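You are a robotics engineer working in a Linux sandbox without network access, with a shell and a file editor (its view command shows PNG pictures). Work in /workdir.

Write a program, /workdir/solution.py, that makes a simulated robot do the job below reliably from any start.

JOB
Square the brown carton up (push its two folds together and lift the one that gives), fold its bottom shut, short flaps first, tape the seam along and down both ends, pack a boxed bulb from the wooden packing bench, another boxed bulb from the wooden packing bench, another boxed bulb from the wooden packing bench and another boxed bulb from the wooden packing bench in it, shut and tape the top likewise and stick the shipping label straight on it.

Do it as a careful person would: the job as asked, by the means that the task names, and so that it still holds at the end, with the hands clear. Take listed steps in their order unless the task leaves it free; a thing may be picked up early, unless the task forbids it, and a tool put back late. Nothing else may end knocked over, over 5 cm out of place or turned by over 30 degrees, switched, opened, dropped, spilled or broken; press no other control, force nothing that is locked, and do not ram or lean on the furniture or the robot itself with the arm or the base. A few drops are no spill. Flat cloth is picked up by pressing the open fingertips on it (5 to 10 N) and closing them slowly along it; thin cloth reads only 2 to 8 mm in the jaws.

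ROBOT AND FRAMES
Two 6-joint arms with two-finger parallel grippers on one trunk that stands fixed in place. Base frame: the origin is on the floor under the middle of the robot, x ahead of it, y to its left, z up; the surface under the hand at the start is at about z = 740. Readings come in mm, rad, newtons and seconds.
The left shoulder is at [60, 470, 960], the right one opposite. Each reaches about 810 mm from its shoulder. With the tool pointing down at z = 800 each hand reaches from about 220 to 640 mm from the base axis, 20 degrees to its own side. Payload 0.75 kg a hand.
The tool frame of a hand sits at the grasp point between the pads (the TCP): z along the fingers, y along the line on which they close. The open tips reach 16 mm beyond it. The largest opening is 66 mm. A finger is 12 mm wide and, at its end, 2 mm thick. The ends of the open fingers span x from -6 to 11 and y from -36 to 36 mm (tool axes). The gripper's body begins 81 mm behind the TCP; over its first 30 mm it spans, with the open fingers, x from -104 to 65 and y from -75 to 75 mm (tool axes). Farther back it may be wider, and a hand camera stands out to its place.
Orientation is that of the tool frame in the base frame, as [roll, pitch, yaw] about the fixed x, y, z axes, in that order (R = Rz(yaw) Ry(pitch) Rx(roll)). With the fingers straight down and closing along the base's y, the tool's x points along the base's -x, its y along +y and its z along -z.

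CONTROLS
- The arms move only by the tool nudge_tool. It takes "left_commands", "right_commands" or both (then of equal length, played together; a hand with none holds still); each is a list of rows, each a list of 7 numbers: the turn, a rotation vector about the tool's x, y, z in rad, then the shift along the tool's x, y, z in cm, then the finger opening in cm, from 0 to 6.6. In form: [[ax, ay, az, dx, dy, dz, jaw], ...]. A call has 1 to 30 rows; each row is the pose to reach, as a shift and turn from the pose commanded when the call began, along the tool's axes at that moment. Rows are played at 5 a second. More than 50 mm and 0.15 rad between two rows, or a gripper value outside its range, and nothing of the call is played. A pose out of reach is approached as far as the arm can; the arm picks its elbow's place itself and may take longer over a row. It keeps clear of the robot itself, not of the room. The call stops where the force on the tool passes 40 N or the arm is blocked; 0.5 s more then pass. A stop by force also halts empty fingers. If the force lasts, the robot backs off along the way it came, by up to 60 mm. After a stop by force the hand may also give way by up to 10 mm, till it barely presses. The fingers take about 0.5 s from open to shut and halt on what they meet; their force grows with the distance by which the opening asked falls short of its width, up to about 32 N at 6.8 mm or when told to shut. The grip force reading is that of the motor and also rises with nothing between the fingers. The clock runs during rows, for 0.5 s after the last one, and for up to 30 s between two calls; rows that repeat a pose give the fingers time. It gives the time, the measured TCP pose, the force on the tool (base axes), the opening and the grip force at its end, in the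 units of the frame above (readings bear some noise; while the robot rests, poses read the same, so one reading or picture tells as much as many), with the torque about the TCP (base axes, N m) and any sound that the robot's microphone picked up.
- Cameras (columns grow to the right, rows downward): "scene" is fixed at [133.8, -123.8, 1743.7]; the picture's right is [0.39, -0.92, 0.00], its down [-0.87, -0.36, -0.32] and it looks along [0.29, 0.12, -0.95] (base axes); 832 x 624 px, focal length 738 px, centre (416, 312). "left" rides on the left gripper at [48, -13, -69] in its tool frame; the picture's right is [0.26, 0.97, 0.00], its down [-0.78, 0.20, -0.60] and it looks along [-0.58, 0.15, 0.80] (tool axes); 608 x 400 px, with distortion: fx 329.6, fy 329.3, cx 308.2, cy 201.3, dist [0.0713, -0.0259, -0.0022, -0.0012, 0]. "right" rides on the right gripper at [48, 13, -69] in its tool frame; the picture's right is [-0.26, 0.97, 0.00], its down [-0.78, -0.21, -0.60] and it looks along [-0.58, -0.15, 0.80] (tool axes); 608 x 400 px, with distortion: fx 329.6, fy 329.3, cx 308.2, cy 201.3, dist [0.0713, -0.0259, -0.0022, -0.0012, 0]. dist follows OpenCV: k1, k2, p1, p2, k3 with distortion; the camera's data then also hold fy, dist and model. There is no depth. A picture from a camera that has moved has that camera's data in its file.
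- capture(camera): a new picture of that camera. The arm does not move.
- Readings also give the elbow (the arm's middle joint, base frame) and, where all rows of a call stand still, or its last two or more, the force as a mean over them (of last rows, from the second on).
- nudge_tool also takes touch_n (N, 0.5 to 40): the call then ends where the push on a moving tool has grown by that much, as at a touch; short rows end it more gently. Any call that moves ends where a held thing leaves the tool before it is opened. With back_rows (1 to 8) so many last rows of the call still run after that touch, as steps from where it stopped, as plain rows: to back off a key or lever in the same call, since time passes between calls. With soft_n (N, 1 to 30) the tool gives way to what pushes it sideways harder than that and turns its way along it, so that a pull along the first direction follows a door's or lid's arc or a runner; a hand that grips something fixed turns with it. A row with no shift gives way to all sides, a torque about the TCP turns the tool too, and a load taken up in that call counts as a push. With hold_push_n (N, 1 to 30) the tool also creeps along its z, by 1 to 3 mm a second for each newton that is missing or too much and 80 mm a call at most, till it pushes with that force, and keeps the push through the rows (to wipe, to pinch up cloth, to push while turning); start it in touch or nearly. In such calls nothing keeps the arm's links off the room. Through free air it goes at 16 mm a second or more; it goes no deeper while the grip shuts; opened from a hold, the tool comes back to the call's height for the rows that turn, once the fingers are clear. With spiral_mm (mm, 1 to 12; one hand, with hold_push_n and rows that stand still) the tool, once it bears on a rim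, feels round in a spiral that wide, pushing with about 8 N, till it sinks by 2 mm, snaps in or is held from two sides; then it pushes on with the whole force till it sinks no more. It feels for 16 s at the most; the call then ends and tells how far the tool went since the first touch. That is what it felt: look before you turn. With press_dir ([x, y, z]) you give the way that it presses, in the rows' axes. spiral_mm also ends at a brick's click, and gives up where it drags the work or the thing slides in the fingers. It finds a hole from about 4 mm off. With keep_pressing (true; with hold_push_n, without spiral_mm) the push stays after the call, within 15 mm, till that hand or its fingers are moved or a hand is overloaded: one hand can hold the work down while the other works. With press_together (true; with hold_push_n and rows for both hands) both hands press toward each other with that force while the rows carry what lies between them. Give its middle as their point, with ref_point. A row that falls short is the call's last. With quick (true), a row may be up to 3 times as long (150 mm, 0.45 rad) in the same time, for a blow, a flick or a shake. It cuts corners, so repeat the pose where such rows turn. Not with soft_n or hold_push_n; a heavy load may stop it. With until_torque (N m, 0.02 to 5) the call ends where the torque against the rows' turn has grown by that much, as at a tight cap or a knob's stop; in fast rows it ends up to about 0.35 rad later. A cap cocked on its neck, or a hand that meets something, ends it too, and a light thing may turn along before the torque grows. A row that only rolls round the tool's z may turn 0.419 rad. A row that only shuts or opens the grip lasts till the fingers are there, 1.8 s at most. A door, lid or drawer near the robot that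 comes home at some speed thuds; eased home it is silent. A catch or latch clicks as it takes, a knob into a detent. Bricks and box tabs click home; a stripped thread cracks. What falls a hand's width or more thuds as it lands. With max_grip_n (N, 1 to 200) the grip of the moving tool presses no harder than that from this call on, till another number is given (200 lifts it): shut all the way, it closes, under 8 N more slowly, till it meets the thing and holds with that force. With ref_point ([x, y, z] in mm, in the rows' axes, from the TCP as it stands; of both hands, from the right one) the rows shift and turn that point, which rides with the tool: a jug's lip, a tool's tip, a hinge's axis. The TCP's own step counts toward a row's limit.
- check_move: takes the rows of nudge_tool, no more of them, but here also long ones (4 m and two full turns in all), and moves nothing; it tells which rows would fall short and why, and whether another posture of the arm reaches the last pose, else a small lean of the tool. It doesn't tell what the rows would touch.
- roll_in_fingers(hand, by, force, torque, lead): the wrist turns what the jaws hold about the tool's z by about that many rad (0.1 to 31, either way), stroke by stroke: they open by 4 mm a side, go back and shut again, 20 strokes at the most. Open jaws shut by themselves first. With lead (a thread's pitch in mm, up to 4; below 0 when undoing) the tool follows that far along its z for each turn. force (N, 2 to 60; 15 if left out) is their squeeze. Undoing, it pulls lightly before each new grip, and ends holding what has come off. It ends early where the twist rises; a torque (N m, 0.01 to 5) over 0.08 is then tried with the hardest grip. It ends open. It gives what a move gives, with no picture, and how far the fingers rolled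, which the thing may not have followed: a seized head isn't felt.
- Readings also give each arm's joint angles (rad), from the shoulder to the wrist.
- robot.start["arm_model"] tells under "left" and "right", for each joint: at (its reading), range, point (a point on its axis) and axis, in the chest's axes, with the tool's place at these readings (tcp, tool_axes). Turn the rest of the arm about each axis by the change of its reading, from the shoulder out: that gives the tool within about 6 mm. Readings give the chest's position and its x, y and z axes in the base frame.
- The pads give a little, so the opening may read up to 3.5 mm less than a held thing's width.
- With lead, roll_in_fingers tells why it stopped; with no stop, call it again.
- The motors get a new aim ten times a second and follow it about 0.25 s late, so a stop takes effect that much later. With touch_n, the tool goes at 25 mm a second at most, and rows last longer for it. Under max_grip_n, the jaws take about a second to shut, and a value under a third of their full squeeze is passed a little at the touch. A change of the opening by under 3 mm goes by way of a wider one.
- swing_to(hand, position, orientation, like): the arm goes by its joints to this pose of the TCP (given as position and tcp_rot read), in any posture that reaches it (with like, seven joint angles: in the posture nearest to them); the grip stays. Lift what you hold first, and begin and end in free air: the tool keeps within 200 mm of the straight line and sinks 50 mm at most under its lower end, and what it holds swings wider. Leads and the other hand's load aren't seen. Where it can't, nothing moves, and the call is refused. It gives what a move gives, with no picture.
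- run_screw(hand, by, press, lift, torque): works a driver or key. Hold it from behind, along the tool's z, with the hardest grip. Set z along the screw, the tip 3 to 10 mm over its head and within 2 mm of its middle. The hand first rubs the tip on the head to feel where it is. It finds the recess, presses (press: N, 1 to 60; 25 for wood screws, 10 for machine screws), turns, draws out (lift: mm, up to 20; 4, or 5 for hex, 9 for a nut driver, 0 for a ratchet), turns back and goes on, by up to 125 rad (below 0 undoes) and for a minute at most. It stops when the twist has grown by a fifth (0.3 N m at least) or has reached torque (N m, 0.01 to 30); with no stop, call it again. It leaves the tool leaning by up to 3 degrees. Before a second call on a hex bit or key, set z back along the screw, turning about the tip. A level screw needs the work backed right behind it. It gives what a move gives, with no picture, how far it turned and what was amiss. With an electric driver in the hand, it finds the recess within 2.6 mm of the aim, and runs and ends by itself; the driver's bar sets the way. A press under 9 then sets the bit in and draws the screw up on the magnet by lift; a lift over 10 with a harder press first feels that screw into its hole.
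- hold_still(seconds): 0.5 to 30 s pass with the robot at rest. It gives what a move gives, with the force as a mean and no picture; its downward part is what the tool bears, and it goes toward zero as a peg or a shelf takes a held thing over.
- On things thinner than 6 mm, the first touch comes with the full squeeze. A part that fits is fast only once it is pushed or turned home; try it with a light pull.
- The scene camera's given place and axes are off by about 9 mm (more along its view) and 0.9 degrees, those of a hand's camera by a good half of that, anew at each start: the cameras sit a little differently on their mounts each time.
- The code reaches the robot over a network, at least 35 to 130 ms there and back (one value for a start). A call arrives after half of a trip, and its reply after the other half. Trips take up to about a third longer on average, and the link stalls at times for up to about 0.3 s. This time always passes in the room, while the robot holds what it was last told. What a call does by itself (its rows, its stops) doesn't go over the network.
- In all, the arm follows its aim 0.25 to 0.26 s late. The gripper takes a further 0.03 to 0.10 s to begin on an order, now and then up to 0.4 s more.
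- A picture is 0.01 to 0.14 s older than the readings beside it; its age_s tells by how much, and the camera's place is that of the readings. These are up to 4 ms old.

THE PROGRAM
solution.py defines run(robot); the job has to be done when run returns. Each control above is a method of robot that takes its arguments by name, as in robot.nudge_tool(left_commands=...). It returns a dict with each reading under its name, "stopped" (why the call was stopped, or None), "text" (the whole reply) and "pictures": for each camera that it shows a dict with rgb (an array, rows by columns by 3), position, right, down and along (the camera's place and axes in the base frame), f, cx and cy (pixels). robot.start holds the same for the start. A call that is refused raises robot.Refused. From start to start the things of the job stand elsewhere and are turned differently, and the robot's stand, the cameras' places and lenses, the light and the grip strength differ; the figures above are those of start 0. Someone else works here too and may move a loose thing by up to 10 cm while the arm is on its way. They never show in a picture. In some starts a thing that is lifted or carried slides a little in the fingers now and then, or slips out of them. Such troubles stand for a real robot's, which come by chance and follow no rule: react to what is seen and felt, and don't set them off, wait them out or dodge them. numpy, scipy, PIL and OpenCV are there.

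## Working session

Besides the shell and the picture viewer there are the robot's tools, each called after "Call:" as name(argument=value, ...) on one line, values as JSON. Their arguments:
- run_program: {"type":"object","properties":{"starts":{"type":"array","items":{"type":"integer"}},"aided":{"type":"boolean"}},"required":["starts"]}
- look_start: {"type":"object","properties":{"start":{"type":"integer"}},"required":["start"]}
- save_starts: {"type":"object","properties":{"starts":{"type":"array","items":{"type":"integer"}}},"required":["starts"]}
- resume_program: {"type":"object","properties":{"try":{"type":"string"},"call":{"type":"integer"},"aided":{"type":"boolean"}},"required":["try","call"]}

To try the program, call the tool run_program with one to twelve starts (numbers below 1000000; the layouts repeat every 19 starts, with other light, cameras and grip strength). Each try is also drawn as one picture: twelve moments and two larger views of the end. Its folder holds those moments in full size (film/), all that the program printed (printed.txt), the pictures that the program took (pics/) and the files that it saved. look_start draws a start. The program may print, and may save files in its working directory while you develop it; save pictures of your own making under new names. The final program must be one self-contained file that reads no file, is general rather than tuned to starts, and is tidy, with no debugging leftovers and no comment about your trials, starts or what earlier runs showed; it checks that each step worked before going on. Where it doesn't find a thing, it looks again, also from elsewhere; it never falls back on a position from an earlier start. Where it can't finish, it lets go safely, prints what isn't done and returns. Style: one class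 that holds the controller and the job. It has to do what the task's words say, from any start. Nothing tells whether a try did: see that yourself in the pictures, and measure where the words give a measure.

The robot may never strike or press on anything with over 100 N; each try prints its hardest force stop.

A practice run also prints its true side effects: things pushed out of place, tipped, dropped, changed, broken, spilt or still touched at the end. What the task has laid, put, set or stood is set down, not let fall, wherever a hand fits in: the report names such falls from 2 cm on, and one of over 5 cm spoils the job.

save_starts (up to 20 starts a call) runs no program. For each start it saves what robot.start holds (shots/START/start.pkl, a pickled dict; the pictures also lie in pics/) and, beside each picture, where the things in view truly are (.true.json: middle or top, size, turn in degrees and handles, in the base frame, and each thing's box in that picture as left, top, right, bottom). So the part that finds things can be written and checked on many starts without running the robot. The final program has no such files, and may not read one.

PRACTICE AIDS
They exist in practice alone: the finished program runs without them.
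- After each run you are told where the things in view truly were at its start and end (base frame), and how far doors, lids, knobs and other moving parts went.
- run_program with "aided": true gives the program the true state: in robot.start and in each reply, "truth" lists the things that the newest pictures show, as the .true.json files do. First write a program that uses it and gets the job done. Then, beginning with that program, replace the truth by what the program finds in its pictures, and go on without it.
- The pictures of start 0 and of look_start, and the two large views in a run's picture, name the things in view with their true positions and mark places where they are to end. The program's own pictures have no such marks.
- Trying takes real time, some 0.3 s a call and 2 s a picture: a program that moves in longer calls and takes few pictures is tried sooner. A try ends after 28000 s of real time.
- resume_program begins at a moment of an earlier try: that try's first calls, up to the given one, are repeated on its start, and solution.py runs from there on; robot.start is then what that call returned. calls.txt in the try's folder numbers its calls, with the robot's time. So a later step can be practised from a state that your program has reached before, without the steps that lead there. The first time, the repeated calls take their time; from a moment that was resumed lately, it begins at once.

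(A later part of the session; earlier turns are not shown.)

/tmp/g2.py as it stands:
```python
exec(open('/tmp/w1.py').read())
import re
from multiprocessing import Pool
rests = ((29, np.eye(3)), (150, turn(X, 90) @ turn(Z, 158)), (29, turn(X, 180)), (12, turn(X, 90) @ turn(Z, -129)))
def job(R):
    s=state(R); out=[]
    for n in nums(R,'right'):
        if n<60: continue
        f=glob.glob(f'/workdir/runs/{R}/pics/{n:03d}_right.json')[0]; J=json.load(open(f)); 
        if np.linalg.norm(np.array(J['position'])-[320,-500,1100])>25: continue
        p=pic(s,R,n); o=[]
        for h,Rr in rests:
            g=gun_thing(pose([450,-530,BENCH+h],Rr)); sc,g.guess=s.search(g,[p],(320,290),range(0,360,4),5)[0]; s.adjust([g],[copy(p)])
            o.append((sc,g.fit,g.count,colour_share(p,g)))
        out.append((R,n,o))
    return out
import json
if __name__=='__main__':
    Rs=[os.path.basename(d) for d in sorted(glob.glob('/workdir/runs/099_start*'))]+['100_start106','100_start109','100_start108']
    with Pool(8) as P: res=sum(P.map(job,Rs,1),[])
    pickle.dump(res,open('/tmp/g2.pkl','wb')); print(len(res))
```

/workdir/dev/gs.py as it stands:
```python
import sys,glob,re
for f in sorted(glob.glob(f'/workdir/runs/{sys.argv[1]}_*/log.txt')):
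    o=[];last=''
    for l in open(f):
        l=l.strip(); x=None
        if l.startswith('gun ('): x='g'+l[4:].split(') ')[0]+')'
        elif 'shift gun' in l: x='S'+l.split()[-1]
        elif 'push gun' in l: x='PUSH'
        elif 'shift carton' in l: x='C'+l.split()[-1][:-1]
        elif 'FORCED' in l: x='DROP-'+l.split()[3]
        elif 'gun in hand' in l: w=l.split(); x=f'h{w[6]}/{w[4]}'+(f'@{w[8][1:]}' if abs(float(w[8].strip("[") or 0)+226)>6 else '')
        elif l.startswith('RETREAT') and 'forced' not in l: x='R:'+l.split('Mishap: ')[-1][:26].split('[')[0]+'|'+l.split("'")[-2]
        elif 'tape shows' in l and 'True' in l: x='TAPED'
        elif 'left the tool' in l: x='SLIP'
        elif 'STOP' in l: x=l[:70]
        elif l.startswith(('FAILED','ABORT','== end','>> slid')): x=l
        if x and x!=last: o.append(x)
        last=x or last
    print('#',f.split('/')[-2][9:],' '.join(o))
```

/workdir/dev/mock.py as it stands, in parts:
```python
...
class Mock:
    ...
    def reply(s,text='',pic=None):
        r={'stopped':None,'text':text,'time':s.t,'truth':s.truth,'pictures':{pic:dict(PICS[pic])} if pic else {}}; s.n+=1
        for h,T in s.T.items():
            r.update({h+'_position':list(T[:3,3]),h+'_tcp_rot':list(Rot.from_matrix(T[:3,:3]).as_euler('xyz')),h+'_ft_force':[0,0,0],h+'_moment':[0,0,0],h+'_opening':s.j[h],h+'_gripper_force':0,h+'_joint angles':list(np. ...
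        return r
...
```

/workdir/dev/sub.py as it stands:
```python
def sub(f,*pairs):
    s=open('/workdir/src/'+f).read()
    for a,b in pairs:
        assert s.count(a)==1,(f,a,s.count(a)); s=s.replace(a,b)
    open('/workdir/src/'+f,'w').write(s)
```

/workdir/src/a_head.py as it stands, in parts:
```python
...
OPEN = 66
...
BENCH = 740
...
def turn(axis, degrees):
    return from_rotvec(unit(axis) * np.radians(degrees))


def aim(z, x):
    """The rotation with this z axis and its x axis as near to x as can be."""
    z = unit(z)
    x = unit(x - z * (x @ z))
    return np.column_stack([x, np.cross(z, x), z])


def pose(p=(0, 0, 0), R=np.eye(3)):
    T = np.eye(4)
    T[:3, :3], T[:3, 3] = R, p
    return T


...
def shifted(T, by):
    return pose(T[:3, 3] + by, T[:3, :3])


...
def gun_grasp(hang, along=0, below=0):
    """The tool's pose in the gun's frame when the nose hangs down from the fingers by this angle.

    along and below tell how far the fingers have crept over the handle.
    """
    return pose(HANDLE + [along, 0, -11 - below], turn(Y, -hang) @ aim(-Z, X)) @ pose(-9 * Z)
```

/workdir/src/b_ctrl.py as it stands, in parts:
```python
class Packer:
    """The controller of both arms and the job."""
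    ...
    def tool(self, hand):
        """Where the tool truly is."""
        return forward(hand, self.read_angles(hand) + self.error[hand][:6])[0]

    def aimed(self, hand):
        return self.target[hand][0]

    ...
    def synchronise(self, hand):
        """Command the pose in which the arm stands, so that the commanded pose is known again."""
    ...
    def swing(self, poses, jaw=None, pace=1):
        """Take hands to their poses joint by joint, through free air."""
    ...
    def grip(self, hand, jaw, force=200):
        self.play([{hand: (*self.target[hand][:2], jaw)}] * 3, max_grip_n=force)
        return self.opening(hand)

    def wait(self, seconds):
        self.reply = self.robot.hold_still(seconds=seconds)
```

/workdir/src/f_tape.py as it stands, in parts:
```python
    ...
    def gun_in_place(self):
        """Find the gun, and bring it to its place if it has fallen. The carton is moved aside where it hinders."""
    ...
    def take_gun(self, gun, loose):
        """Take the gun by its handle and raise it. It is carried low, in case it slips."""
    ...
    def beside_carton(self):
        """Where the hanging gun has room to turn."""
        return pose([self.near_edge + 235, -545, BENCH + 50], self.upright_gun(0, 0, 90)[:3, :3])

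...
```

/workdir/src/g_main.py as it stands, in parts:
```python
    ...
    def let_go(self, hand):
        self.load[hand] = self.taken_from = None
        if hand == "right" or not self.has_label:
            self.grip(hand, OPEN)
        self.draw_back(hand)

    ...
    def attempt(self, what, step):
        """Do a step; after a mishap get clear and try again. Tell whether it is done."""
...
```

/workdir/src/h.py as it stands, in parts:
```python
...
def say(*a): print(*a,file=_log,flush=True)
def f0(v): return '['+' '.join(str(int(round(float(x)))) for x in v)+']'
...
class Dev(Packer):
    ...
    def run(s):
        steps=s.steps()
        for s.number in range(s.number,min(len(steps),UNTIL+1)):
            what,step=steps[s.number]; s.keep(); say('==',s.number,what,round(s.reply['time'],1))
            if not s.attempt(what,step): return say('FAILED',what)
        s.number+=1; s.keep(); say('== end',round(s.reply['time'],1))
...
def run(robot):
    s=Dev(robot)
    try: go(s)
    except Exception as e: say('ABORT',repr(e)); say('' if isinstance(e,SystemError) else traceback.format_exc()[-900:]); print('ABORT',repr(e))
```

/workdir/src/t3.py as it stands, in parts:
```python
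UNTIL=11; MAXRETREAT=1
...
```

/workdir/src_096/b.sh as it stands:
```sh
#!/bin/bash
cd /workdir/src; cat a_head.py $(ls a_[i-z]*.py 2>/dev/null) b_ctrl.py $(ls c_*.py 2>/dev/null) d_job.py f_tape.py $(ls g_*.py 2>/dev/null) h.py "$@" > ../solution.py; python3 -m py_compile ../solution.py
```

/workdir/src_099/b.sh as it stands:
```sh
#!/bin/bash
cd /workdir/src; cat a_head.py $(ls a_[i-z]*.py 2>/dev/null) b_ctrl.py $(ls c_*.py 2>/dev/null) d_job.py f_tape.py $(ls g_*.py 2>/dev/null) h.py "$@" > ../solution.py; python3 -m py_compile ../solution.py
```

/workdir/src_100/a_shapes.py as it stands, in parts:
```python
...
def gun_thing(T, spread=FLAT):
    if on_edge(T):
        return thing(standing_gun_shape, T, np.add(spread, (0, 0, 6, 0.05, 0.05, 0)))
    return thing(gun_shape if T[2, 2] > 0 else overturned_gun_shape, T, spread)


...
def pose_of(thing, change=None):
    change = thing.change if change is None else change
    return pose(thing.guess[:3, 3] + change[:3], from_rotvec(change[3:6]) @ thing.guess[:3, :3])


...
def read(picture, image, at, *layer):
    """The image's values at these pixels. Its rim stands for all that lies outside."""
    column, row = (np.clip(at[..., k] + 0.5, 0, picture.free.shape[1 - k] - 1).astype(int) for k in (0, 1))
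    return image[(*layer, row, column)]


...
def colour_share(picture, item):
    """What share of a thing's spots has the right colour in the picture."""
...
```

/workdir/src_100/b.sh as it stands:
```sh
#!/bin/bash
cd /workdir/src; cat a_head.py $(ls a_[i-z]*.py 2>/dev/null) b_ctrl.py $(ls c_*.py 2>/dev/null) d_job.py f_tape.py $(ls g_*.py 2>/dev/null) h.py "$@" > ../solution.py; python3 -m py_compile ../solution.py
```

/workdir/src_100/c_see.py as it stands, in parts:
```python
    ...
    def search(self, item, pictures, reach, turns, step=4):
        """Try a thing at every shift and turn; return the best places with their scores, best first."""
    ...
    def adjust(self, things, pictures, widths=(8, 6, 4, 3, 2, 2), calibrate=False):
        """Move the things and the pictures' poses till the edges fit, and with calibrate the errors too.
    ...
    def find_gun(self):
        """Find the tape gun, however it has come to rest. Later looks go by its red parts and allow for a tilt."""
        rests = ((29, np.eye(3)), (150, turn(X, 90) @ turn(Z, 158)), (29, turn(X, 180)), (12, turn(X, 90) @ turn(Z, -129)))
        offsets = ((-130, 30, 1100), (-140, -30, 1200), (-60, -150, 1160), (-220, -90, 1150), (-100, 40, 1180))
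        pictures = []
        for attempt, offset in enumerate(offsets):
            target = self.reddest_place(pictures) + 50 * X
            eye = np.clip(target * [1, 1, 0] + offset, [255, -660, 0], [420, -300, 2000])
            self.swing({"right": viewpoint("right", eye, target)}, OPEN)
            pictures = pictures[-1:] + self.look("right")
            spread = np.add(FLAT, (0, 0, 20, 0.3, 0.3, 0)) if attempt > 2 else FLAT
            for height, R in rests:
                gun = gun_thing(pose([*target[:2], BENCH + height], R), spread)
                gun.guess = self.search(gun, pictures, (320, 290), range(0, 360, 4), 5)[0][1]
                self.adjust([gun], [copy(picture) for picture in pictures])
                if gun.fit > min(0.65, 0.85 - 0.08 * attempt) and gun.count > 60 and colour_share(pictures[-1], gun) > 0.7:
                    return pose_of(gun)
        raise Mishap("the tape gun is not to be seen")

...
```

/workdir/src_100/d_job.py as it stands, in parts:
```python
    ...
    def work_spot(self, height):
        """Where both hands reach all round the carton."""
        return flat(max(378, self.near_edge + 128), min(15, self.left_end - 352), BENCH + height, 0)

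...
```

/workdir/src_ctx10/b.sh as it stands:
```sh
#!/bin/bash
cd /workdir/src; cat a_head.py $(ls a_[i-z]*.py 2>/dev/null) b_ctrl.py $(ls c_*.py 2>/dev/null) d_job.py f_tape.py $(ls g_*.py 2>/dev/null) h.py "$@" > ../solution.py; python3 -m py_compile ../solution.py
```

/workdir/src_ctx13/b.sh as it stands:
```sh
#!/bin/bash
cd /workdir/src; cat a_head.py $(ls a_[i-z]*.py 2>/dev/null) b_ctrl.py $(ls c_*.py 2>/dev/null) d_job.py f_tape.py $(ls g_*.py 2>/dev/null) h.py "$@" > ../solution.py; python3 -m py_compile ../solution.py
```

```bash
cd /workdir/src; python3 - <<'E'
exec(open('/workdir/dev/sub.py').read())
sub('c_see.py',('''            for height, R in rests:
                gun = gun_thing(pose([*target[:2], BENCH + height], R), spread)
                gun.guess = self.search(gun, pictures, (320, 290), range(0, 360, 4), 5)[0][1]
                self.adjust([gun], [copy(picture) for picture in pictures])
                if gun.fit > min(0.65, 0.85 - 0.08 * attempt) and gun.count > 60 and colour_share(pictures[-1], gun) > 0.7:
                    return pose_of(gun)
''','''            guns = [gun_thing(pose([*target[:2], BENCH + height], R), spread) for height, R in rests]
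            for gun in guns:
                score, gun.guess = self.search(gun, pictures, (320, 290), range(0, 360, 4), 5)[0]
                self.adjust([gun], [copy(picture) for picture in pictures])
                gun.merit = score * gun.fit * colour_share(pictures[-1], gun)
            gun = max(guns, key=lambda gun: gun.merit)
            if gun.fit > min(0.65, 0.85 - 0.08 * attempt) and gun.count > 60 and colour_share(pictures[-1], gun) > 0.7:
                return pose_of(gun)
'''))
E
cat > t5.py <<'E'
RESUME=None; UNTIL=0; MAXRETREAT=12
def go(s):
    rng=np.random.default_rng(int(abs(s.reply['left_position'][0]*1000+s.reply['right_position'][1]*77)))
    s.run(); s.carton=s.work_spot(136); Dev.bring=lambda s,w:None
    def cycle():
        s.take_gun(s.gun_in_place(),9); s.done=True
        shown = pose([s.near_edge + 235, -495, BENCH + 50], aim(turn(Z, -16) @ -X, -Z))
        T=[shown@gun_grasp(68),s.beside_carton()@s.held,shifted(s.aimed('right'),30*Z)][rng.integers(3)]
        s.swing({'right':T},pace=.7); say('   >> FORCED DROP x',f0(s.tool('right')[:3,3]))
        try: Packer.grip(s,'right',OPEN)
        except Mishap: pass
        s.wait(1); s.synchronise('right'); s.let_go('right'); s.handle_missed=True
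    for k in range(3):
        if not s.attempt('x',cycle): return say('FAILED')
    if not s.attempt('y',s.tidy_gun): return say('FAILED')
    say('== end',s.reply['time'])
E
for i in $(seq 56); do [ -s /tmp/g2.out ] && break; sleep 10; done; cat /tmp/g2.out
```

```text
(no output)
```

```bash
cd /workdir/src; pkill -f g2.py; ./b.sh t5.py
```

```text
(no output)
```

Call:
run_program(starts=[58,71,72,102,108,106,109,64], aided=true)

```text
start 58: the program ran to its end; ended at 633 s after 230 calls; force stops 0; side effects: none; picture: runs/103_start58/film.png
truly, at the start (base frame, mm): brown carton middle [443.0, -229.0, 742.0], turned -88.0 degrees; boxed bulb middle [332.0, 89.0, 764.0], turned 18.0 degrees; brown carton inside top [394.0, -230.0, 823.0], turned -88.0 degrees; boxed bulb middle [450.0, 80.0, 764.0], turned -3.0 degrees; boxed bulb middle [504.0, -9.0, 764.0], turned 21.0 degrees; boxed bulb middle [377.0, -29.0, 764.0], turned 5.0 degrees; shipping label middle [641.0, 73.0, 815.0], turned -73.0 degrees; brown carton left bottom flap middle [349.0, -192.0, 748.0], turned to 0.0 degrees (shut 90.0, open 0.0); brown carton left wall middle [442.0, -188.0, 748.0], turned to 2.0 degrees (shut 90.0, open 0.0); brown carton front bottom flap middle [347.0, -232.0, 742.0], turned to 0.0 degrees (shut 90.0, open 0.0); brown carton left top flap middle [534.0, -185.0, 748.0], turned to 0.0 degrees (shut 90.0, open 0.0); brown carton front top flap middle [539.0, -225.0, 742.0], turned to 0.0 degrees (shut 90.0, open 0.0); brown carton back bottom flap middle [353.0, -392.0, 751.0], turned to 0.0 degrees (shut 90.0, open 0.0); brown carton back wall middle [449.0, -388.0, 751.0], turned to 178.0 degrees (shut 90.0, open 0.0);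 carton leaflet middle [692.0, -240.0, 873.0], turned -90.0 degrees; brown carton back top flap middle [545.0, -385.0, 751.0], turned to 0.0 degrees (shut 90.0, open 0.0)
truly, at the end (base frame, mm): brown carton middle [423.0, -115.0, 742.0], turned -84.0 degrees; boxed bulb middle [332.0, 89.0, 764.0], turned 18.0 degrees; brown carton inside top [374.0, -120.0, 824.0], turned -84.0 degrees; boxed bulb middle [448.0, 85.0, 764.0], turned 3.0 degrees; boxed bulb middle [505.0, 40.0, 764.0], turned 9.0 degrees; boxed bulb middle [367.0, 28.0, 764.0], turned 7.0 degrees; shipping label middle [641.0, 73.0, 815.0], turned -73.0 degrees; brown carton back bottom flap middle [343.0, -283.0, 751.0], turned to 0.1 degrees (shut 90.0, open 0.0); brown carton back wall middle [439.0, -274.0, 751.0], turned to 178.0 degrees (shut 90.0, open 0.0); brown carton back top flap middle [535.0, -264.0, 751.0], turned to 0.4 degrees (shut 90.0, open 0.0); brown carton front bottom flap middle [327.0, -124.0, 742.0], turned to -0.0 degrees (shut 90.0, open 0.0); brown carton left bottom flap middle [327.0, -84.0, 748.0], turned to 0.2 degrees (shut 90.0, open 0.0); red tape gun middle [579.0, -631.0, 769.0], turned 30.0 degrees; brown carton left wall middle [419.0, -75.0, 748.0], turned to 2.0 degrees (shut 90.0, open 0.0)
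truly, parts that move: brown carton left bottom flap turns from 90 (shut) to 0 (open) degrees: 0 at the start, 0 to 0.2 on the way, 0.2 at the end; brown carton left wall turns from 90 (shut) to 0 (open) degrees: 2 at the start, 2 to 2 on the way, 2 at the end; brown carton front bottom flap turns from 90 (shut) to 0 (open) degrees: 0 at the start, 0 to 0.1 on the way, -0 at the end; brown carton left top flap turns from 90 (shut) to 0 (open) degrees: 0 at the start, 0 to 0 on the way, 0 at the end; brown carton front top flap turns from 90 (shut) to 0 (open) degrees: 0 at the start, 0 to 0 on the way, 0 at the end; brown carton back bottom flap turns from 90 (shut) to 0 (open) degrees: 0 at the start, 0 to 0.1 on the way, 0.1 at the end; brown carton back wall turns from 90 (shut) to 0 (open) degrees: 178 at the start, 178 to 178 on the way, 178 at the end; brown carton back top flap turns from 90 (shut) to 0 (open) degrees: 0 at the start, 0 to 0.4 on the way, 0.4 at the end

start 71: the program ran to its end; ended at 631 s after 270 calls; force stops 0; side effects: none; picture: runs/103_start71/film.png
truly, at the start (base frame, mm): brown carton middle [440.0, -90.0, 742.0], turned -90.0 degrees; boxed bulb middle [353.0, 120.0, 764.0], turned 3.0 degrees; brown carton inside top [390.0, -90.0, 823.0], turned -90.0 degrees; boxed bulb middle [536.0, 111.0, 764.0], turned -102.0 degrees; boxed bulb middle [485.0, 214.0, 764.0], turned 5.0 degrees; boxed bulb middle [359.0, 215.0, 764.0], turned -4.0 degrees; shipping label middle [625.0, 165.0, 815.0], turned -90.0 degrees; brown carton front bottom flap middle [344.0, -90.0, 742.0], turned to 0.0 degrees (shut 90.0, open 0.0); brown carton left bottom flap middle [348.0, -50.0, 748.0], turned to 0.0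 degrees (shut 90.0, open 0.0); brown carton left wall middle [440.0, -50.0, 748.0], turned to 2.0 degrees (shut 90.0, open 0.0); brown carton back bottom flap middle [344.0, -250.0, 751.0], turned to 0.0 degrees (shut 90.0, open 0.0); brown carton back wall middle [440.0, -250.0, 751.0], turned to 178.0 degrees (shut 90.0, open 0.0); brown carton left top flap middle [532.0, -50.0, 748.0], turned to 0.0 degrees (shut 90.0, open 0.0); brown carton front top flap middle [536.0, -90.0, 742.0], turned to 0.0 degrees (shut 90.0, open 0.0); brown carton back top flap middle [536.0, -250.0, 751.0], turned to 0.0 degrees (shut 90.0, open 0.0); carton leaflet middle [692.0, -140.0, 873.0], turned -90.0 degrees
truly, at the end (base frame, mm): boxed bulb middle [353.0, 120.0, 764.0], turned 3.0 degrees; brown carton inside top [390.0, -90.0, 823.0], turned -90.0 degrees; boxed bulb middle [536.0, 111.0, 764.0], turned -102.0 degrees; boxed bulb middle [485.0, 214.0, 764.0], turned 5.0 degrees; boxed bulb middle [359.0, 215.0, 764.0], turned -4.0 degrees; shipping label middle [625.0, 165.0, 815.0], turned -90.0 degrees; brown carton right bottom flap middle [348.0, -290.0, 745.0], turned to -0.0 degrees (shut 90.0, open 0.0); brown carton back bottom flap middle [344.0, -250.0, 751.0], turned to 0.0 degrees (shut 90.0, open 0.0); red tape gun middle [479.0, -502.0, 769.0], turned 2.0 degrees; brown carton right wall middle [440.0, -290.0, 745.0], turned to 2.0 degrees (shut 90.0, open 0.0); brown carton back wall middle [440.0, -250.0, 751.0], turned to 178.0 degrees (shut 90.0, open 0.0); brown carton right top flap middle [532.0, -290.0, 745.0], turned to -0.0 degrees (shut 90.0, open 0.0); brown carton back top flap middle [536.0, -250.0, 751.0], turned to 0.0 degrees (shut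 90.0, open 0.0); brown carton front bottom flap middle [344.0, -90.0, 742.0], turned to 0.0 degrees (shut 90.0, open 0.0); brown carton left bottom flap middle [348.0, -50.0, 748.0], turned to 0.0 degrees (shut 90.0, open 0.0)
truly, parts that move: brown carton front bottom flap turns from 90 (shut) to 0 (open) degrees: 0 at the start, 0 to 0 on the way, 0 at the end; brown carton left bottom flap turns from 90 (shut) to 0 (open) degrees: 0 at the start, 0 to 0 on the way, 0 at the end; brown carton left wall turns from 90 (shut) to 0 (open) degrees: 2 at the start, 2 to 2 on the way, 2 at the end; brown carton back bottom flap turns from 90 (shut) to 0 (open) degrees: 0 at the start, 0 to 0 on the way, 0 at the end; brown carton back wall turns from 90 (shut) to 0 (open) degrees: 178 at the start, 178 to 178 on the way, 178 at the end; brown carton left top flap turns from 90 (shut) to 0 (open) degrees: 0 at the start, 0 to 0 on the way, 0 at the end; brown carton front top flap turns from 90 (shut) to 0 (open) degrees: 0 at the start, 0 to 0 on the way, 0 at the end; brown carton back top flap turns from 90 (shut) to 0 (open) degrees: 0 at the start, 0 to 0 on the way, 0 at the end
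Trying to x: the arm was stopped

start 72: the program ran to its end; ended at 548 s after 218 calls; force stops 0; side effects: none; picture: runs/103_start72/film.png
truly, at the start (base frame, mm): brown carton middle [390.0, -140.0, 742.0], turned -90.0 degrees; boxed bulb middle [435.0, 164.0, 764.0], turned 5.0 degrees; brown carton inside top [340.0, -140.0, 823.0], turned -90.0 degrees; boxed bulb middle [450.0, 67.0, 764.0], turned -64.0 degrees; boxed bulb middle [309.0, 165.0, 764.0], turned -4.0 degrees; boxed bulb middle [303.0, 70.0, 764.0], turned 3.0 degrees; shipping label middle [575.0, 115.0, 815.0], turned -90.0 degrees; brown carton left wall middle [390.0, -100.0, 748.0], turned to 2.0 degrees (shut 90.0, open 0.0); brown carton front bottom flap middle [294.0, -140.0, 742.0], turned to 0.0 degrees (shut 90.0, open 0.0); brown carton left bottom flap middle [298.0, -100.0, 748.0], turned to 0.0 degrees (shut 90.0, open 0.0); brown carton back wall middle [390.0, -300.0, 751.0], turned to 178.0 degrees (shut 90.0, open 0.0); brown carton front top flap middle [486.0, -140.0, 742.0], turned to 0.0 degrees (shut 90.0, open 0.0); brown carton back bottom flap middle [294.0, -300.0, 751.0], turned to 0.0 degrees (shut 90.0, open 0.0); brown carton left top flap middle [482.0, -100.0, 748.0], turned to 0.0 degrees (shut 90.0, open 0.0); brown carton back top flap middle [486.0, -300.0, 751.0], turned to 0.0 degrees (shut 90.0, open 0.0); carton leaflet middle [642.0, -190.0, 873.0], turned -90.0 degrees
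truly, at the end (base frame, mm): brown carton middle [390.0, -140.0, 742.0], turned -90.0 degrees; boxed bulb middle [435.0, 164.0, 764.0], turned 5.0 degrees; brown carton inside top [340.0, -140.0, 823.0], turned -90.0 degrees; boxed bulb middle [450.0, 67.0, 764.0], turned -64.0 degrees; boxed bulb middle [309.0, 165.0, 764.0], turned -4.0 degrees; boxed bulb middle [303.0, 70.0, 764.0], turned 3.0 degrees; shipping label middle [575.0, 115.0, 815.0], turned -90.0 degrees; brown carton back bottom flap middle [294.0, -300.0, 751.0], turned to 0.0 degrees (shut 90.0, open 0.0); brown carton back wall middle [390.0, -300.0, 751.0], turned to 178.0 degrees (shut 90.0, open 0.0); red tape gun middle [428.0, -549.0, 769.0], turned 5.0 degrees; brown carton back top flap middle [486.0, -300.0, 751.0], turned to 0.0 degrees (shut 90.0, open 0.0); brown carton front bottom flap middle [294.0, -140.0, 742.0], turned to 0.0 degrees (shut 90.0, open 0.0); brown carton left bottom flap middle [298.0, -100.0, 748.0], turned to 0.0 degrees (shut 90.0, open 0.0); brown carton left wall middle [390.0, -100.0, 748.0], turned to 2.0 degrees (shut 90.0, open 0.0); brown carton front top flap middle [486.0, -140.0, 742.0], turned to 0.0 degrees (shut 90.0, open 0.0); carton leaflet middle [642.0, -190.0, 873.0], turned -90.0 degrees
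truly, parts that move: brown carton left wall turns from 90 (shut) to 0 (open) degrees: 2 at the start, 2 to 2 on the way, 2 at the end; brown carton front bottom flap turns from 90 (shut) to 0 (open) degrees: 0 at the start, 0 to 0 on the way, 0 at the end; brown carton left bottom flap turns from 90 (shut) to 0 (open) degrees: 0 at the start, 0 to 0 on the way, 0 at the end; brown carton back wall turns from 90 (shut) to 0 (open) degrees: 178 at the start, 178 to 178 on the way, 178 at the end; brown carton front top flap turns from 90 (shut) to 0 (open) degrees: 0 at the start, 0 to 0 on the way, 0 at the end; brown carton back bottom flap turns from 90 (shut) to 0 (open) degrees: 0 at the start, 0 to 0 on the way, 0 at the end; brown carton left top flap turns from 90 (shut) to 0 (open) degrees: 0 at the start, 0 to 0 on the way, 0 at the end; brown carton back top flap turns from 90 (shut) to 0 (open) degrees: 0 at the start, 0 to 0 on the way, 0 at the end

start 102: the program ran to its end; ended at 601 s after 242 calls; force stops 0; side effects: none; picture: runs/103_start102/film.png
truly, at the start (base frame, mm): brown carton middle [390.0, -126.0, 742.0], turned -103.0 degrees; boxed bulb middle [315.0, 192.0, 764.0], turned -4.0 degrees; brown carton inside top [342.0, -116.0, 823.0], turned -103.0 degrees; boxed bulb middle [428.0, 75.0, 764.0], turned -78.0 degrees; boxed bulb middle [317.0, 74.0, 764.0], turned -12.0 degrees; boxed bulb middle [434.0, 202.0, 764.0], turned 3.0 degrees; shipping label middle [562.0, 112.0, 815.0], turned -93.0 degrees; brown carton left bottom flap middle [309.0, -67.0, 748.0], turned to 0.0 degrees (shut 90.0, open 0.0); brown carton front bottom flap middle [296.0, -105.0, 742.0], turned to 0.0 degrees (shut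 90.0, open 0.0); brown carton left wall middle [399.0, -87.0, 748.0], turned to 2.0 degrees (shut 90.0, open 0.0); brown carton back bottom flap middle [261.0, -261.0, 751.0], turned to 0.0 degrees (shut 90.0, open 0.0); brown carton back wall middle [355.0, -282.0, 751.0], turned to 178.0 degrees (shut 90.0, open 0.0); brown carton left top flap middle [489.0, -108.0, 748.0], turned to 0.0 degrees (shut 90.0, open 0.0); brown carton front top flap middle [484.0, -148.0, 742.0], turned to 0.0 degrees (shut 90.0, open 0.0); brown carton back top flap middle [449.0, -304.0, 751.0], turned to 0.0 degrees (shut 90.0, open 0.0); carton leaflet middle [647.0, -188.0, 873.0], turned -90.0 degrees
truly, at the end (base frame, mm): boxed bulb middle [315.0, 192.0, 764.0], turned -4.0 degrees; brown carton inside top [342.0, -116.0, 823.0], turned -103.0 degrees; boxed bulb middle [428.0, 75.0, 764.0], turned -78.0 degrees; boxed bulb middle [317.0, 74.0, 764.0], turned -12.0 degrees; boxed bulb middle [434.0, 202.0, 764.0], turned 3.0 degrees; shipping label middle [562.0, 112.0, 815.0], turned -93.0 degrees; brown carton right wall middle [346.0, -322.0, 745.0], turned to 2.0 degrees (shut 90.0, open 0.0); brown carton back wall middle [355.0, -282.0, 751.0], turned to 178.0 degrees (shut 90.0, open 0.0); brown carton right top flap middle [437.0, -342.0, 745.0], turned to -0.0 degrees (shut 90.0, open 0.0); brown carton back bottom flap middle [261.0, -261.0, 751.0], turned to 0.0 degrees (shut 90.0, open 0.0); brown carton back top flap middle [449.0, -304.0, 751.0], turned to 0.0 degrees (shut 90.0, open 0.0); red tape gun middle [502.0, -533.0, 769.0], turned -2.0 degrees; brown carton front bottom flap middle [296.0, -105.0, 742.0], turned to 0.0 degrees (shut 90.0, open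 0.0); brown carton left bottom flap middle [309.0, -67.0, 748.0], turned to 0.0 degrees (shut 90.0, open 0.0); brown carton front top flap middle [484.0, -148.0, 742.0], turned to 0.0 degrees (shut 90.0, open 0.0); brown carton left wall middle [399.0, -87.0, 748.0], turned to 2.0 degrees (shut 90.0, open 0.0)
truly, parts that move: brown carton left bottom flap turns from 90 (shut) to 0 (open) degrees: 0 at the start, 0 to 0 on the way, 0 at the end; brown carton front bottom flap turns from 90 (shut) to 0 (open) degrees: 0 at the start, 0 to 0 on the way, 0 at the end; brown carton left wall turns from 90 (shut) to 0 (open) degrees: 2 at the start, 2 to 2 on the way, 2 at the end; brown carton back bottom flap turns from 90 (shut) to 0 (open) degrees: 0 at the start, 0 to 0 on the way, 0 at the end; brown carton back wall turns from 90 (shut) to 0 (open) degrees: 178 at the start, 178 to 178 on the way, 178 at the end; brown carton left top flap turns from 90 (shut) to 0 (open) degrees: 0 at the start, 0 to 0 on the way, 0 at the end; brown carton front top flap turns from 90 (shut) to 0 (open) degrees: 0 at the start, 0 to 0 on the way, 0 at the end; brown carton back top flap turns from 90 (shut) to 0 (open) degrees: 0 at the start, 0 to 0 on the way, 0 at the end

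start 108: the program ran to its end; ended at 687 s after 256 calls; force stops 0; side effects: none; picture: runs/103_start108/film.png
truly, at the start (base frame, mm): brown carton middle [390.0, -117.0, 742.0], turned -80.0 degrees; boxed bulb middle [496.0, 71.0, 764.0], turned 21.0 degrees; brown carton inside top [341.0, -126.0, 823.0], turned -80.0 degrees; boxed bulb middle [340.0, 120.0, 764.0], turned 18.0 degrees; boxed bulb middle [337.0, 257.0, 764.0], turned -4.0 degrees; boxed bulb middle [521.0, 216.0, 764.0], turned 13.0 degrees; shipping label middle [631.0, 168.0, 815.0], turned -97.0 degrees; brown carton left bottom flap middle [292.0, -94.0, 748.0], turned to 0.0 degrees (shut 90.0, open 0.0); brown carton left wall middle [383.0, -78.0, 748.0], turned to 2.0 degrees (shut 90.0, open 0.0); brown carton front bottom flap middle [295.0, -134.0, 742.0], turned to 0.0 degrees (shut 90.0, open 0.0); brown carton left top flap middle [474.0, -62.0, 748.0], turned to 0.0 degrees (shut 90.0, open 0.0); brown carton front top flap middle [485.0, -101.0, 742.0], turned to 0.0 degrees (shut 90.0, open 0.0); brown carton back bottom flap middle [323.0, -292.0, 751.0], turned to 0.0 degrees (shut 90.0, open 0.0); brown carton back wall middle [418.0, -275.0, 751.0], turned to 178.0 degrees (shut 90.0, open 0.0); brown carton back top flap middle [513.0, -258.0, 751.0], turned to 0.0 degrees (shut 90.0, open 0.0); brown carton right bottom flap middle [334.0, -330.0, 745.0], turned to -0.0 degrees (shut 90.0, open 0.0)
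truly, at the end (base frame, mm): brown carton middle [390.0, -117.0, 742.0], turned -80.0 degrees; boxed bulb middle [496.0, 71.0, 764.0], turned 21.0 degrees; brown carton inside top [341.0, -126.0, 823.0], turned -80.0 degrees; boxed bulb middle [340.0, 120.0, 764.0], turned 18.0 degrees; boxed bulb middle [337.0, 257.0, 764.0], turned -4.0 degrees; boxed bulb middle [521.0, 216.0, 764.0], turned 13.0 degrees; shipping label middle [631.0, 168.0, 815.0], turned -97.0 degrees; brown carton right bottom flap middle [334.0, -330.0, 745.0], turned to -0.0 degrees (shut 90.0, open 0.0); brown carton back bottom flap middle [323.0, -292.0, 751.0], turned to 0.0 degrees (shut 90.0, open 0.0); brown carton right wall middle [425.0, -314.0, 745.0], turned to 2.0 degrees (shut 90.0, open 0.0); brown carton back wall middle [418.0, -275.0, 751.0], turned to 178.0 degrees (shut 90.0, open 0.0); brown carton right top flap middle [516.0, -298.0, 745.0], turned to -0.0 degrees (shut 90.0, open 0.0); brown carton back top flap middle [513.0, -258.0, 751.0], turned to 0.0 degrees (shut 90.0, open 0.0); red tape gun middle [558.0, -493.0, 769.0], turned -15.0 degrees; brown carton front bottom flap middle [295.0, -134.0, 742.0], turned to 0.0 degrees (shut 90.0, open 0.0); brown carton left bottom flap middle [292.0, -94.0, 748.0], turned to 0.0 degrees (shut 90.0, open 0.0)
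truly, parts that move: brown carton left bottom flap turns from 90 (shut) to 0 (open) degrees: 0 at the start, 0 to 0 on the way, 0 at the end; brown carton left wall turns from 90 (shut) to 0 (open) degrees: 2 at the start, 2 to 2 on the way, 2 at the end; brown carton front bottom flap turns from 90 (shut) to 0 (open) degrees: 0 at the start, 0 to 0 on the way, 0 at the end; brown carton left top flap turns from 90 (shut) to 0 (open) degrees: 0 at the start, 0 to 0 on the way, 0 at the end; brown carton front top flap turns from 90 (shut) to 0 (open) degrees: 0 at the start, 0 to 0 on the way, 0 at the end; brown carton back bottom flap turns from 90 (shut) to 0 (open) degrees: 0 at the start, 0 to 0 on the way, 0 at the end; brown carton back wall turns from 90 (shut) to 0 (open) degrees: 178 at the start, 178 to 178 on the way, 178 at the end; brown carton back top flap turns from 90 (shut) to 0 (open) degrees: 0 at the start, 0 to 0 on the way, 0 at the end
Trying to x: the arm was stopped

start 106: the program ran to its end; ended at 583 s after 238 calls; force stops 0; side effects: none; picture: runs/103_start106/film.png
truly, at the start (base frame, mm): brown carton middle [364.0, -122.0, 742.0], turned -74.0 degrees; boxed bulb middle [540.0, 179.0, 764.0], turned -13.0 degrees; brown carton inside top [316.0, -136.0, 823.0], turned -74.0 degrees; boxed bulb middle [335.0, 136.0, 764.0], turned 0.0 degrees; boxed bulb middle [330.0, 241.0, 764.0], turned 13.0 degrees; boxed bulb middle [494.0, 77.0, 764.0], turned 58.0 degrees; shipping label middle [645.0, 216.0, 815.0], turned -98.0 degrees; brown carton left wall middle [353.0, -84.0, 748.0], turned to 2.0 degrees (shut 90.0, open 0.0); brown carton left top flap middle [441.0, -58.0, 748.0], turned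 to 0.0 degrees (shut 90.0, open 0.0); brown carton left bottom flap middle [264.0, -110.0, 748.0], turned to 0.0 degrees (shut 90.0, open 0.0); brown carton front top flap middle [456.0, -95.0, 742.0], turned to 0.0 degrees (shut 90.0, open 0.0); brown carton front bottom flap middle [272.0, -150.0, 742.0], turned to 0.0 degrees (shut 90.0, open 0.0); label feeder middle [671.0, 212.0, 777.0], turned -98.0 degrees; brown carton back wall middle [409.0, -276.0, 751.0], turned to 178.0 degrees (shut 90.0, open 0.0); brown carton back top flap middle [502.0, -248.0, 751.0], turned to 0.0 degrees (shut 90.0, open 0.0); brown carton back bottom flap middle [317.0, -303.0, 751.0], turned to 0.0 degrees (shut 90.0, open 0.0)
truly, at the end (base frame, mm): boxed bulb middle [540.0, 179.0, 764.0], turned -13.0 degrees; brown carton inside top [313.0, -135.0, 823.0], turned -73.0 degrees; boxed bulb middle [335.0, 136.0, 764.0], turned 0.0 degrees; boxed bulb middle [330.0, 241.0, 764.0], turned 13.0 degrees; boxed bulb middle [494.0, 77.0, 764.0], turned 58.0 degrees; shipping label middle [645.0, 216.0, 815.0], turned -98.0 degrees; brown carton back bottom flap middle [316.0, -301.0, 751.0], turned to 0.0 degrees (shut 90.0, open 0.0); brown carton back wall middle [408.0, -273.0, 751.0], turned to 178.0 degrees (shut 90.0, open 0.0); red tape gun middle [508.0, -538.0, 769.0], turned 20.0 degrees; brown carton back top flap middle [500.0, -244.0, 751.0], turned to 0.0 degrees (shut 90.0, open 0.0); brown carton front bottom flap middle [269.0, -149.0, 742.0], turned to 0.0 degrees (shut 90.0, open 0.0); brown carton left bottom flap middle [261.0, -109.0, 748.0], turned to 0.0 degrees (shut 90.0, open 0.0); brown carton left wall middle [349.0, -82.0, 748.0], turned to 2.0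 degrees (shut 90.0, open 0.0); brown carton front top flap middle [453.0, -92.0, 742.0], turned to 0.0 degrees (shut 90.0, open 0.0)
truly, parts that move: brown carton left wall turns from 90 (shut) to 0 (open) degrees: 2 at the start, 2 to 2 on the way, 2 at the end; brown carton left top flap turns from 90 (shut) to 0 (open) degrees: 0 at the start, 0 to 0 on the way, 0 at the end; brown carton left bottom flap turns from 90 (shut) to 0 (open) degrees: 0 at the start, 0 to 0 on the way, 0 at the end; brown carton front top flap turns from 90 (shut) to 0 (open) degrees: 0 at the start, 0 to 0 on the way, 0 at the end; brown carton front bottom flap turns from 90 (shut) to 0 (open) degrees: 0 at the start, 0 to 0 on the way, 0 at the end; brown carton back wall turns from 90 (shut) to 0 (open) degrees: 178 at the start, 178 to 178 on the way, 178 at the end; brown carton back top flap turns from 90 (shut) to 0 (open) degrees: 0 at the start, 0 to 0 on the way, 0 at the end; brown carton back bottom flap turns from 90 (shut) to 0 (open) degrees: 0 at the start, 0 to 0 on the way, 0 at the end

start 109: the program ran to its end; ended at 540 s after 219 calls; force stops 0; side effects: none; picture: runs/103_start109/film.png
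truly, at the start (base frame, mm): brown carton middle [440.0, -90.0, 742.0], turned -90.0 degrees; boxed bulb middle [353.0, 120.0, 764.0], turned 3.0 degrees; brown carton inside top [390.0, -90.0, 823.0], turned -90.0 degrees; boxed bulb middle [536.0, 111.0, 764.0], turned -102.0 degrees; boxed bulb middle [485.0, 214.0, 764.0], turned 5.0 degrees; boxed bulb middle [359.0, 215.0, 764.0], turned -4.0 degrees; shipping label middle [625.0, 165.0, 815.0], turned -90.0 degrees; brown carton left bottom flap middle [348.0, -50.0, 748.0], turned to 0.0 degrees (shut 90.0, open 0.0); brown carton front bottom flap middle [344.0, -90.0, 742.0], turned to 0.0 degrees (shut 90.0, open 0.0); brown carton left wall middle [440.0, -50.0, 748.0], turned to 2.0 degrees (shut 90.0, open 0.0); brown carton back bottom flap middle [344.0, -250.0, 751.0], turned to 0.0 degrees (shut 90.0, open 0.0); brown carton left top flap middle [532.0, -50.0, 748.0], turned to 0.0 degrees (shut 90.0, open 0.0); brown carton front top flap middle [536.0, -90.0, 742.0], turned to 0.0 degrees (shut 90.0, open 0.0); brown carton back wall middle [440.0, -250.0, 751.0], turned to 178.0 degrees (shut 90.0, open 0.0); brown carton back top flap middle [536.0, -250.0, 751.0], turned to 0.0 degrees (shut 90.0, open 0.0); carton leaflet middle [692.0, -140.0, 873.0], turned -90.0 degrees
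truly, at the end (base frame, mm): brown carton middle [440.0, -90.0, 742.0], turned -90.0 degrees; boxed bulb middle [353.0, 120.0, 764.0], turned 3.0 degrees; brown carton inside top [390.0, -90.0, 824.0], turned -90.0 degrees; boxed bulb middle [536.0, 111.0, 764.0], turned -102.0 degrees; boxed bulb middle [485.0, 214.0, 764.0], turned 5.0 degrees; boxed bulb middle [359.0, 215.0, 764.0], turned -4.0 degrees; shipping label middle [625.0, 165.0, 815.0], turned -90.0 degrees; brown carton right bottom flap middle [348.0, -290.0, 745.0], turned to 0.0 degrees (shut 90.0, open 0.0); brown carton back bottom flap middle [344.0, -250.0, 751.0], turned to 0.0 degrees (shut 90.0, open 0.0); red tape gun middle [475.0, -498.0, 769.0], turned 4.0 degrees; brown carton right wall middle [440.0, -290.0, 745.0], turned to 2.0 degrees (shut 90.0, open 0.0); brown carton back wall middle [440.0, -250.0, 751.0], turned to 178.0 degrees (shut 90.0, open 0.0); brown carton right top flap middle [533.0, -289.0, 745.0], turned to 0.0 degrees (shut 90.0, open 0.0); brown carton back top flap middle [537.0, -249.0, 751.0], turned to 0.0 degrees (shut 90.0, open 0.0); brown carton front bottom flap middle [343.0, -90.0, 742.0], turned to -0.0 degrees (shut 90.0, open 0.0)
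truly, parts that move: brown carton left bottom flap turns from 90 (shut) to 0 (open) degrees: 0 at the start, 0 to 0 on the way, 0 at the end; brown carton front bottom flap turns from 90 (shut) to 0 (open) degrees: 0 at the start, 0 to 0 on the way, -0 at the end; brown carton left wall turns from 90 (shut) to 0 (open) degrees: 2 at the start, 2 to 2 on the way, 2 at the end; brown carton back bottom flap turns from 90 (shut) to 0 (open) degrees: 0 at the start, 0 to 0 on the way, 0 at the end; brown carton left top flap turns from 90 (shut) to 0 (open) degrees: 0 at the start, 0 to 0 on the way, 0 at the end; brown carton front top flap turns from 90 (shut) to 0 (open) degrees: 0 at the start, 0 to 0 on the way, -0 at the end; brown carton back wall turns from 90 (shut) to 0 (open) degrees: 178 at the start, 178 to 178 on the way, 178 at the end; brown carton back top flap turns from 90 (shut) to 0 (open) degrees: 0 at the start, 0 to 0 on the way, 0 at the end

start 64: the program ran to its end; ended at 577 s after 222 calls; force stops 0; side effects: none; picture: runs/103_start64/film.png
truly, at the start (base frame, mm): brown carton middle [390.0, -126.0, 742.0], turned -103.0 degrees; boxed bulb middle [315.0, 192.0, 764.0], turned -4.0 degrees; brown carton inside top [342.0, -115.0, 823.0], turned -103.0 degrees; boxed bulb middle [428.0, 75.0, 764.0], turned -78.0 degrees; boxed bulb middle [317.0, 74.0, 764.0], turned -12.0 degrees; boxed bulb middle [434.0, 202.0, 764.0], turned 3.0 degrees; shipping label middle [562.0, 113.0, 815.0], turned -93.0 degrees; label feeder middle [588.0, 111.0, 777.0], turned -93.0 degrees; brown carton left bottom flap middle [309.0, -67.0, 748.0], turned to 0.0 degrees (shut 90.0, open 0.0); brown carton front bottom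 flap middle [296.0, -105.0, 742.0], turned to 0.0 degrees (shut 90.0, open 0.0); brown carton left wall middle [399.0, -87.0, 748.0], turned to 2.0 degrees (shut 90.0, open 0.0); brown carton back bottom flap middle [261.0, -261.0, 751.0], turned to 0.0 degrees (shut 90.0, open 0.0); brown carton back wall middle [355.0, -282.0, 751.0], turned to 178.0 degrees (shut 90.0, open 0.0); brown carton left top flap middle [489.0, -107.0, 748.0], turned to 0.0 degrees (shut 90.0, open 0.0); brown carton front top flap middle [484.0, -147.0, 742.0], turned to 0.0 degrees (shut 90.0, open 0.0); brown carton back top flap middle [449.0, -303.0, 751.0], turned to 0.0 degrees (shut 90.0, open 0.0)
truly, at the end (base frame, mm): brown carton middle [390.0, -126.0, 742.0], turned -103.0 degrees; boxed bulb middle [315.0, 192.0, 764.0], turned -4.0 degrees; brown carton inside top [342.0, -115.0, 823.0], turned -103.0 degrees; boxed bulb middle [428.0, 75.0, 764.0], turned -78.0 degrees; boxed bulb middle [317.0, 74.0, 764.0], turned -12.0 degrees; boxed bulb middle [434.0, 202.0, 764.0], turned 3.0 degrees; shipping label middle [562.0, 113.0, 815.0], turned -93.0 degrees; brown carton right wall middle [346.0, -322.0, 745.0], turned to 2.0 degrees (shut 90.0, open 0.0); brown carton back wall middle [355.0, -282.0, 751.0], turned to 178.0 degrees (shut 90.0, open 0.0); brown carton right top flap middle [437.0, -342.0, 745.0], turned to -0.0 degrees (shut 90.0, open 0.0); brown carton back bottom flap middle [261.0, -261.0, 751.0], turned to 0.0 degrees (shut 90.0, open 0.0); brown carton back top flap middle [449.0, -303.0, 751.0], turned to 0.0 degrees (shut 90.0, open 0.0); red tape gun middle [498.0, -533.0, 769.0], turned -2.0 degrees; brown carton front bottom flap middle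 [296.0, -105.0, 742.0], turned to 0.0 degrees (shut 90.0, open 0.0); brown carton front top flap middle [484.0, -147.0, 742.0], turned to 0.0 degrees (shut 90.0, open 0.0); brown carton left wall middle [399.0, -87.0, 748.0], turned to 2.0 degrees (shut 90.0, open 0.0)
truly, parts that move: brown carton left bottom flap turns from 90 (shut) to 0 (open) degrees: 0 at the start, 0 to 0 on the way, 0 at the end; brown carton front bottom flap turns from 90 (shut) to 0 (open) degrees: 0 at the start, 0 to 0 on the way, 0 at the end; brown carton left wall turns from 90 (shut) to 0 (open) degrees: 2 at the start, 2 to 2 on the way, 2 at the end; brown carton back bottom flap turns from 90 (shut) to 0 (open) degrees: 0 at the start, 0 to 0 on the way, 0 at the end; brown carton back wall turns from 90 (shut) to 0 (open) degrees: 178 at the start, 178 to 178 on the way, 178 at the end; brown carton left top flap turns from 90 (shut) to 0 (open) degrees: 0 at the start, 0 to 0 on the way, 0 at the end; brown carton front top flap turns from 90 (shut) to 0 (open) degrees: 0 at the start, 0 to 0 on the way, 0 at the end; brown carton back top flap turns from 90 (shut) to 0 (open) degrees: 0 at the start, 0 to 0 on the way, 0 at the end
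```

```bash
cd /workdir; python3 dev/gs.py 103 | cut -c1-900; grep -h "felt\|pushed" runs/103*/log.txt | tr -s ' ' | tr '\n' ';'
```

```text
# 102 == end 122.0 g(629 -591 -3) DROP-x g(441 -701 -158) S0.0 PUSH g(536 -670 -156) S-0.0 g(545 -528 -94) S-0.0 g(529 -706 -31) S1.0 g(631 -596 -3) DROP-x g(519 -736 3) S1.0 PUSH g(529 -654 10) S1.0 g(632 -597 -3) DROP-x g(454 -584 -41) S-0.0 PUSH g(212 -461 -87) S-1.0 g(626 -532 175) h84.5/0.9 h56.5/0.89 g(634 -591 -2) == end 601.1
# 106 == end 124.2 g(646 -531 22) DROP-x g(518 -489 -67) S0.0 PUSH g(540 -574 -88) S-0.0 g(593 -532 -94) S-0.0 g(591 -695 -26) S1.0 g(649 -535 22) DROP-x g(483 -391 -148) S-1.0 PUSH g(510 -504 -149) S-1.0 g(618 -472 -159) DROP-x g(429 -461 12) S0.0 PUSH g(188 -496 -57) S-1.0 g(620 -476 -160) h92.3/0.84 h60.7/0.84@-233. g(655 -538 20) == end 582.7
# 108 == end 125.4 g(684 -570 -14) DROP-x g(484 -606 -83) S-0.0 PUSH g(495 -699 -101) S0.0 g(590 -532 -94) S-0.0 g(583 -696 -27) S1.0 g(684 -573 -14) SLIP R:the arm was stopped |play:613 g(625 -656 27) S1.0 g(685 -578 -15) DROP-x g(541 -462 -64) S0.0 PUSH g(566 -550 -83) S0.0 g(561 -728 -27) S1.0 g(684 -574 -15) DROP-x g(539 -544 -49) S0.0 PUSH g(588 -613 -65) S0.0 g(591 -531 -93) S-0.0 g(579 -704 -30) S1.0 g(686 -574 -14) == end 687.0
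# 109 == end 128.5 g(617 -538 5) DROP-x g(667 -605 139) S-1.0 PUSH g(562 -675 124) S-1.0 g(611 -479 -177) DROP-x g(263 -477 -60) S-1.0 PUSH g(351 -549 -59) S-1.0 g(606 -476 -177) DROP-x g(452 -350 147) S1.0 PUSH g(328 -550 -165) S1.0 g(522 -744 -45) S1.0 g(618 -541 4) == end 539.7
# 58 == end 127.9 g(727 -603 29) DROP-x g(505 -567 17) S0.0 PUSH g(391 -610 34) S-0.0 g(560 -588 -85) S-0.0 g(590 -537 -91) S0.0 g(578 -698 -28) S1.0 g(726 -602 30) DROP-x g(666 -504 69) S1.0 PUSH g(516 -520 76) S1.0 g(724 -602 30) DROP-x g(538 -372 111) S1.0 PUSH g(433 -489 121) S1.0 g(726 -603 30) == end 633.0
# 64 == end 126.5 g(630 -592 -3) DROP-x g(435 -659 -101) S0.0 PUSH g(449 -554 -83) S0.0 g(548 -528 -93) S-0.0 g(540 -692 -28) S1.0 g(632 -594 -2) DROP-x g(623 -766 24) S1.0 PUSH g(535 -621 27) S1.0 g(630 -594 -4) DROP-x g(493 -580 -68) S-0.0 PUSH g(521 -675 -88) S-0.0 g(544 -536 -91) S0.0 g(529 -709 -32) S1.0 g(630 -594 -3) == end 576.9
# 71 == end 121.8 g(617 -539 4) DROP-x g(493 -650 -96) S0.0 PUSH g(507 -538 -75) S0.0 g(589 -527 -95) S-0.0 g(576 -708 -31) S1.0 g(617 -543 4) DROP-x g(525 -792 -25) S1.0 PUSH g(518 -716 -25) S1.0 g(620 -540 4) SLIP R:the arm was stopped |play:613 g(623 -538 3) DROP-x g(595 -725 101) S-1.0 PUSH g(473 -742 68) S-1.0 g(608 -478 -177) h92.8/0.81 h60.8/0.87@-232.4 g(620 -551 1) == end 630.5
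# 72 == end 127.7 g(570 -579 5) DROP-x g(543 -673 28) S1.0 PUSH g(529 -622 29) S1.0 g(569 -582 5) DROP-x g(434 -566 -72) S0.0 PUSH g(431 -658 -95) S0.0 PUSH g(453 -546 -74) S0.0 g(521 -531 -93) S-0.0 g(523 -695 -24) S1.0 g(571 -583 5) DROP-x g(487 -770 1) S1.0 PUSH g(521 -671 2) S1.0 g(574 -581 5) == end 547.9
 pushed [0 0 -2]; felt -0.3 12.2 F [-3 1 10]; pushed [-2 1 -1]; pushed [-1 -1 0]; pushed [-1 -3 -1]; felt -0.9 13.3 F [2 -1 7]; pushed [-1 -2 -2]; pushed [-1 -1 -1]; pushed [0 0 -2]; pushed [-1 -2 -2]; pushed [-1 -1 -3]; felt -0.1 13.6 F [-2 -1 6]; pushed [-1 -2 -1]; felt -0.2 14.6 F [-5 3 25]; pushed [-1 0 -2]; felt 0.6 11.7 F [-2 0 10]; pushed [-1 -1 -2]; pushed [-2 -1 -3]; felt 0.1 13.1 F [-1 -1 6]; pushed [-2 -2 1]; felt 0.4 11.4 F [-2 0 8]; pushed [-2 -2 -1]; pushed [-1 0 0]; felt 0.2 12.1 F [-3 1 8]; pushed [0 0 -2]; pushed [-1 -1 -2]; pushed [0 0 -1]; felt -0.5 14.0 F [-1 0 9]; pushed [0 2 -1]; felt 0.3 13.3 F [-1 -1 6]; pushed [-1 0 -1]; felt 0.1 10.8 F [-3 2 10]; pushed [1 3 -2]; pushed [-1 -1 -2]; pushed [-1 -1 -1]; felt 0.0 11.1 F [-3 2 12]; pushed [0 1 -1];
```

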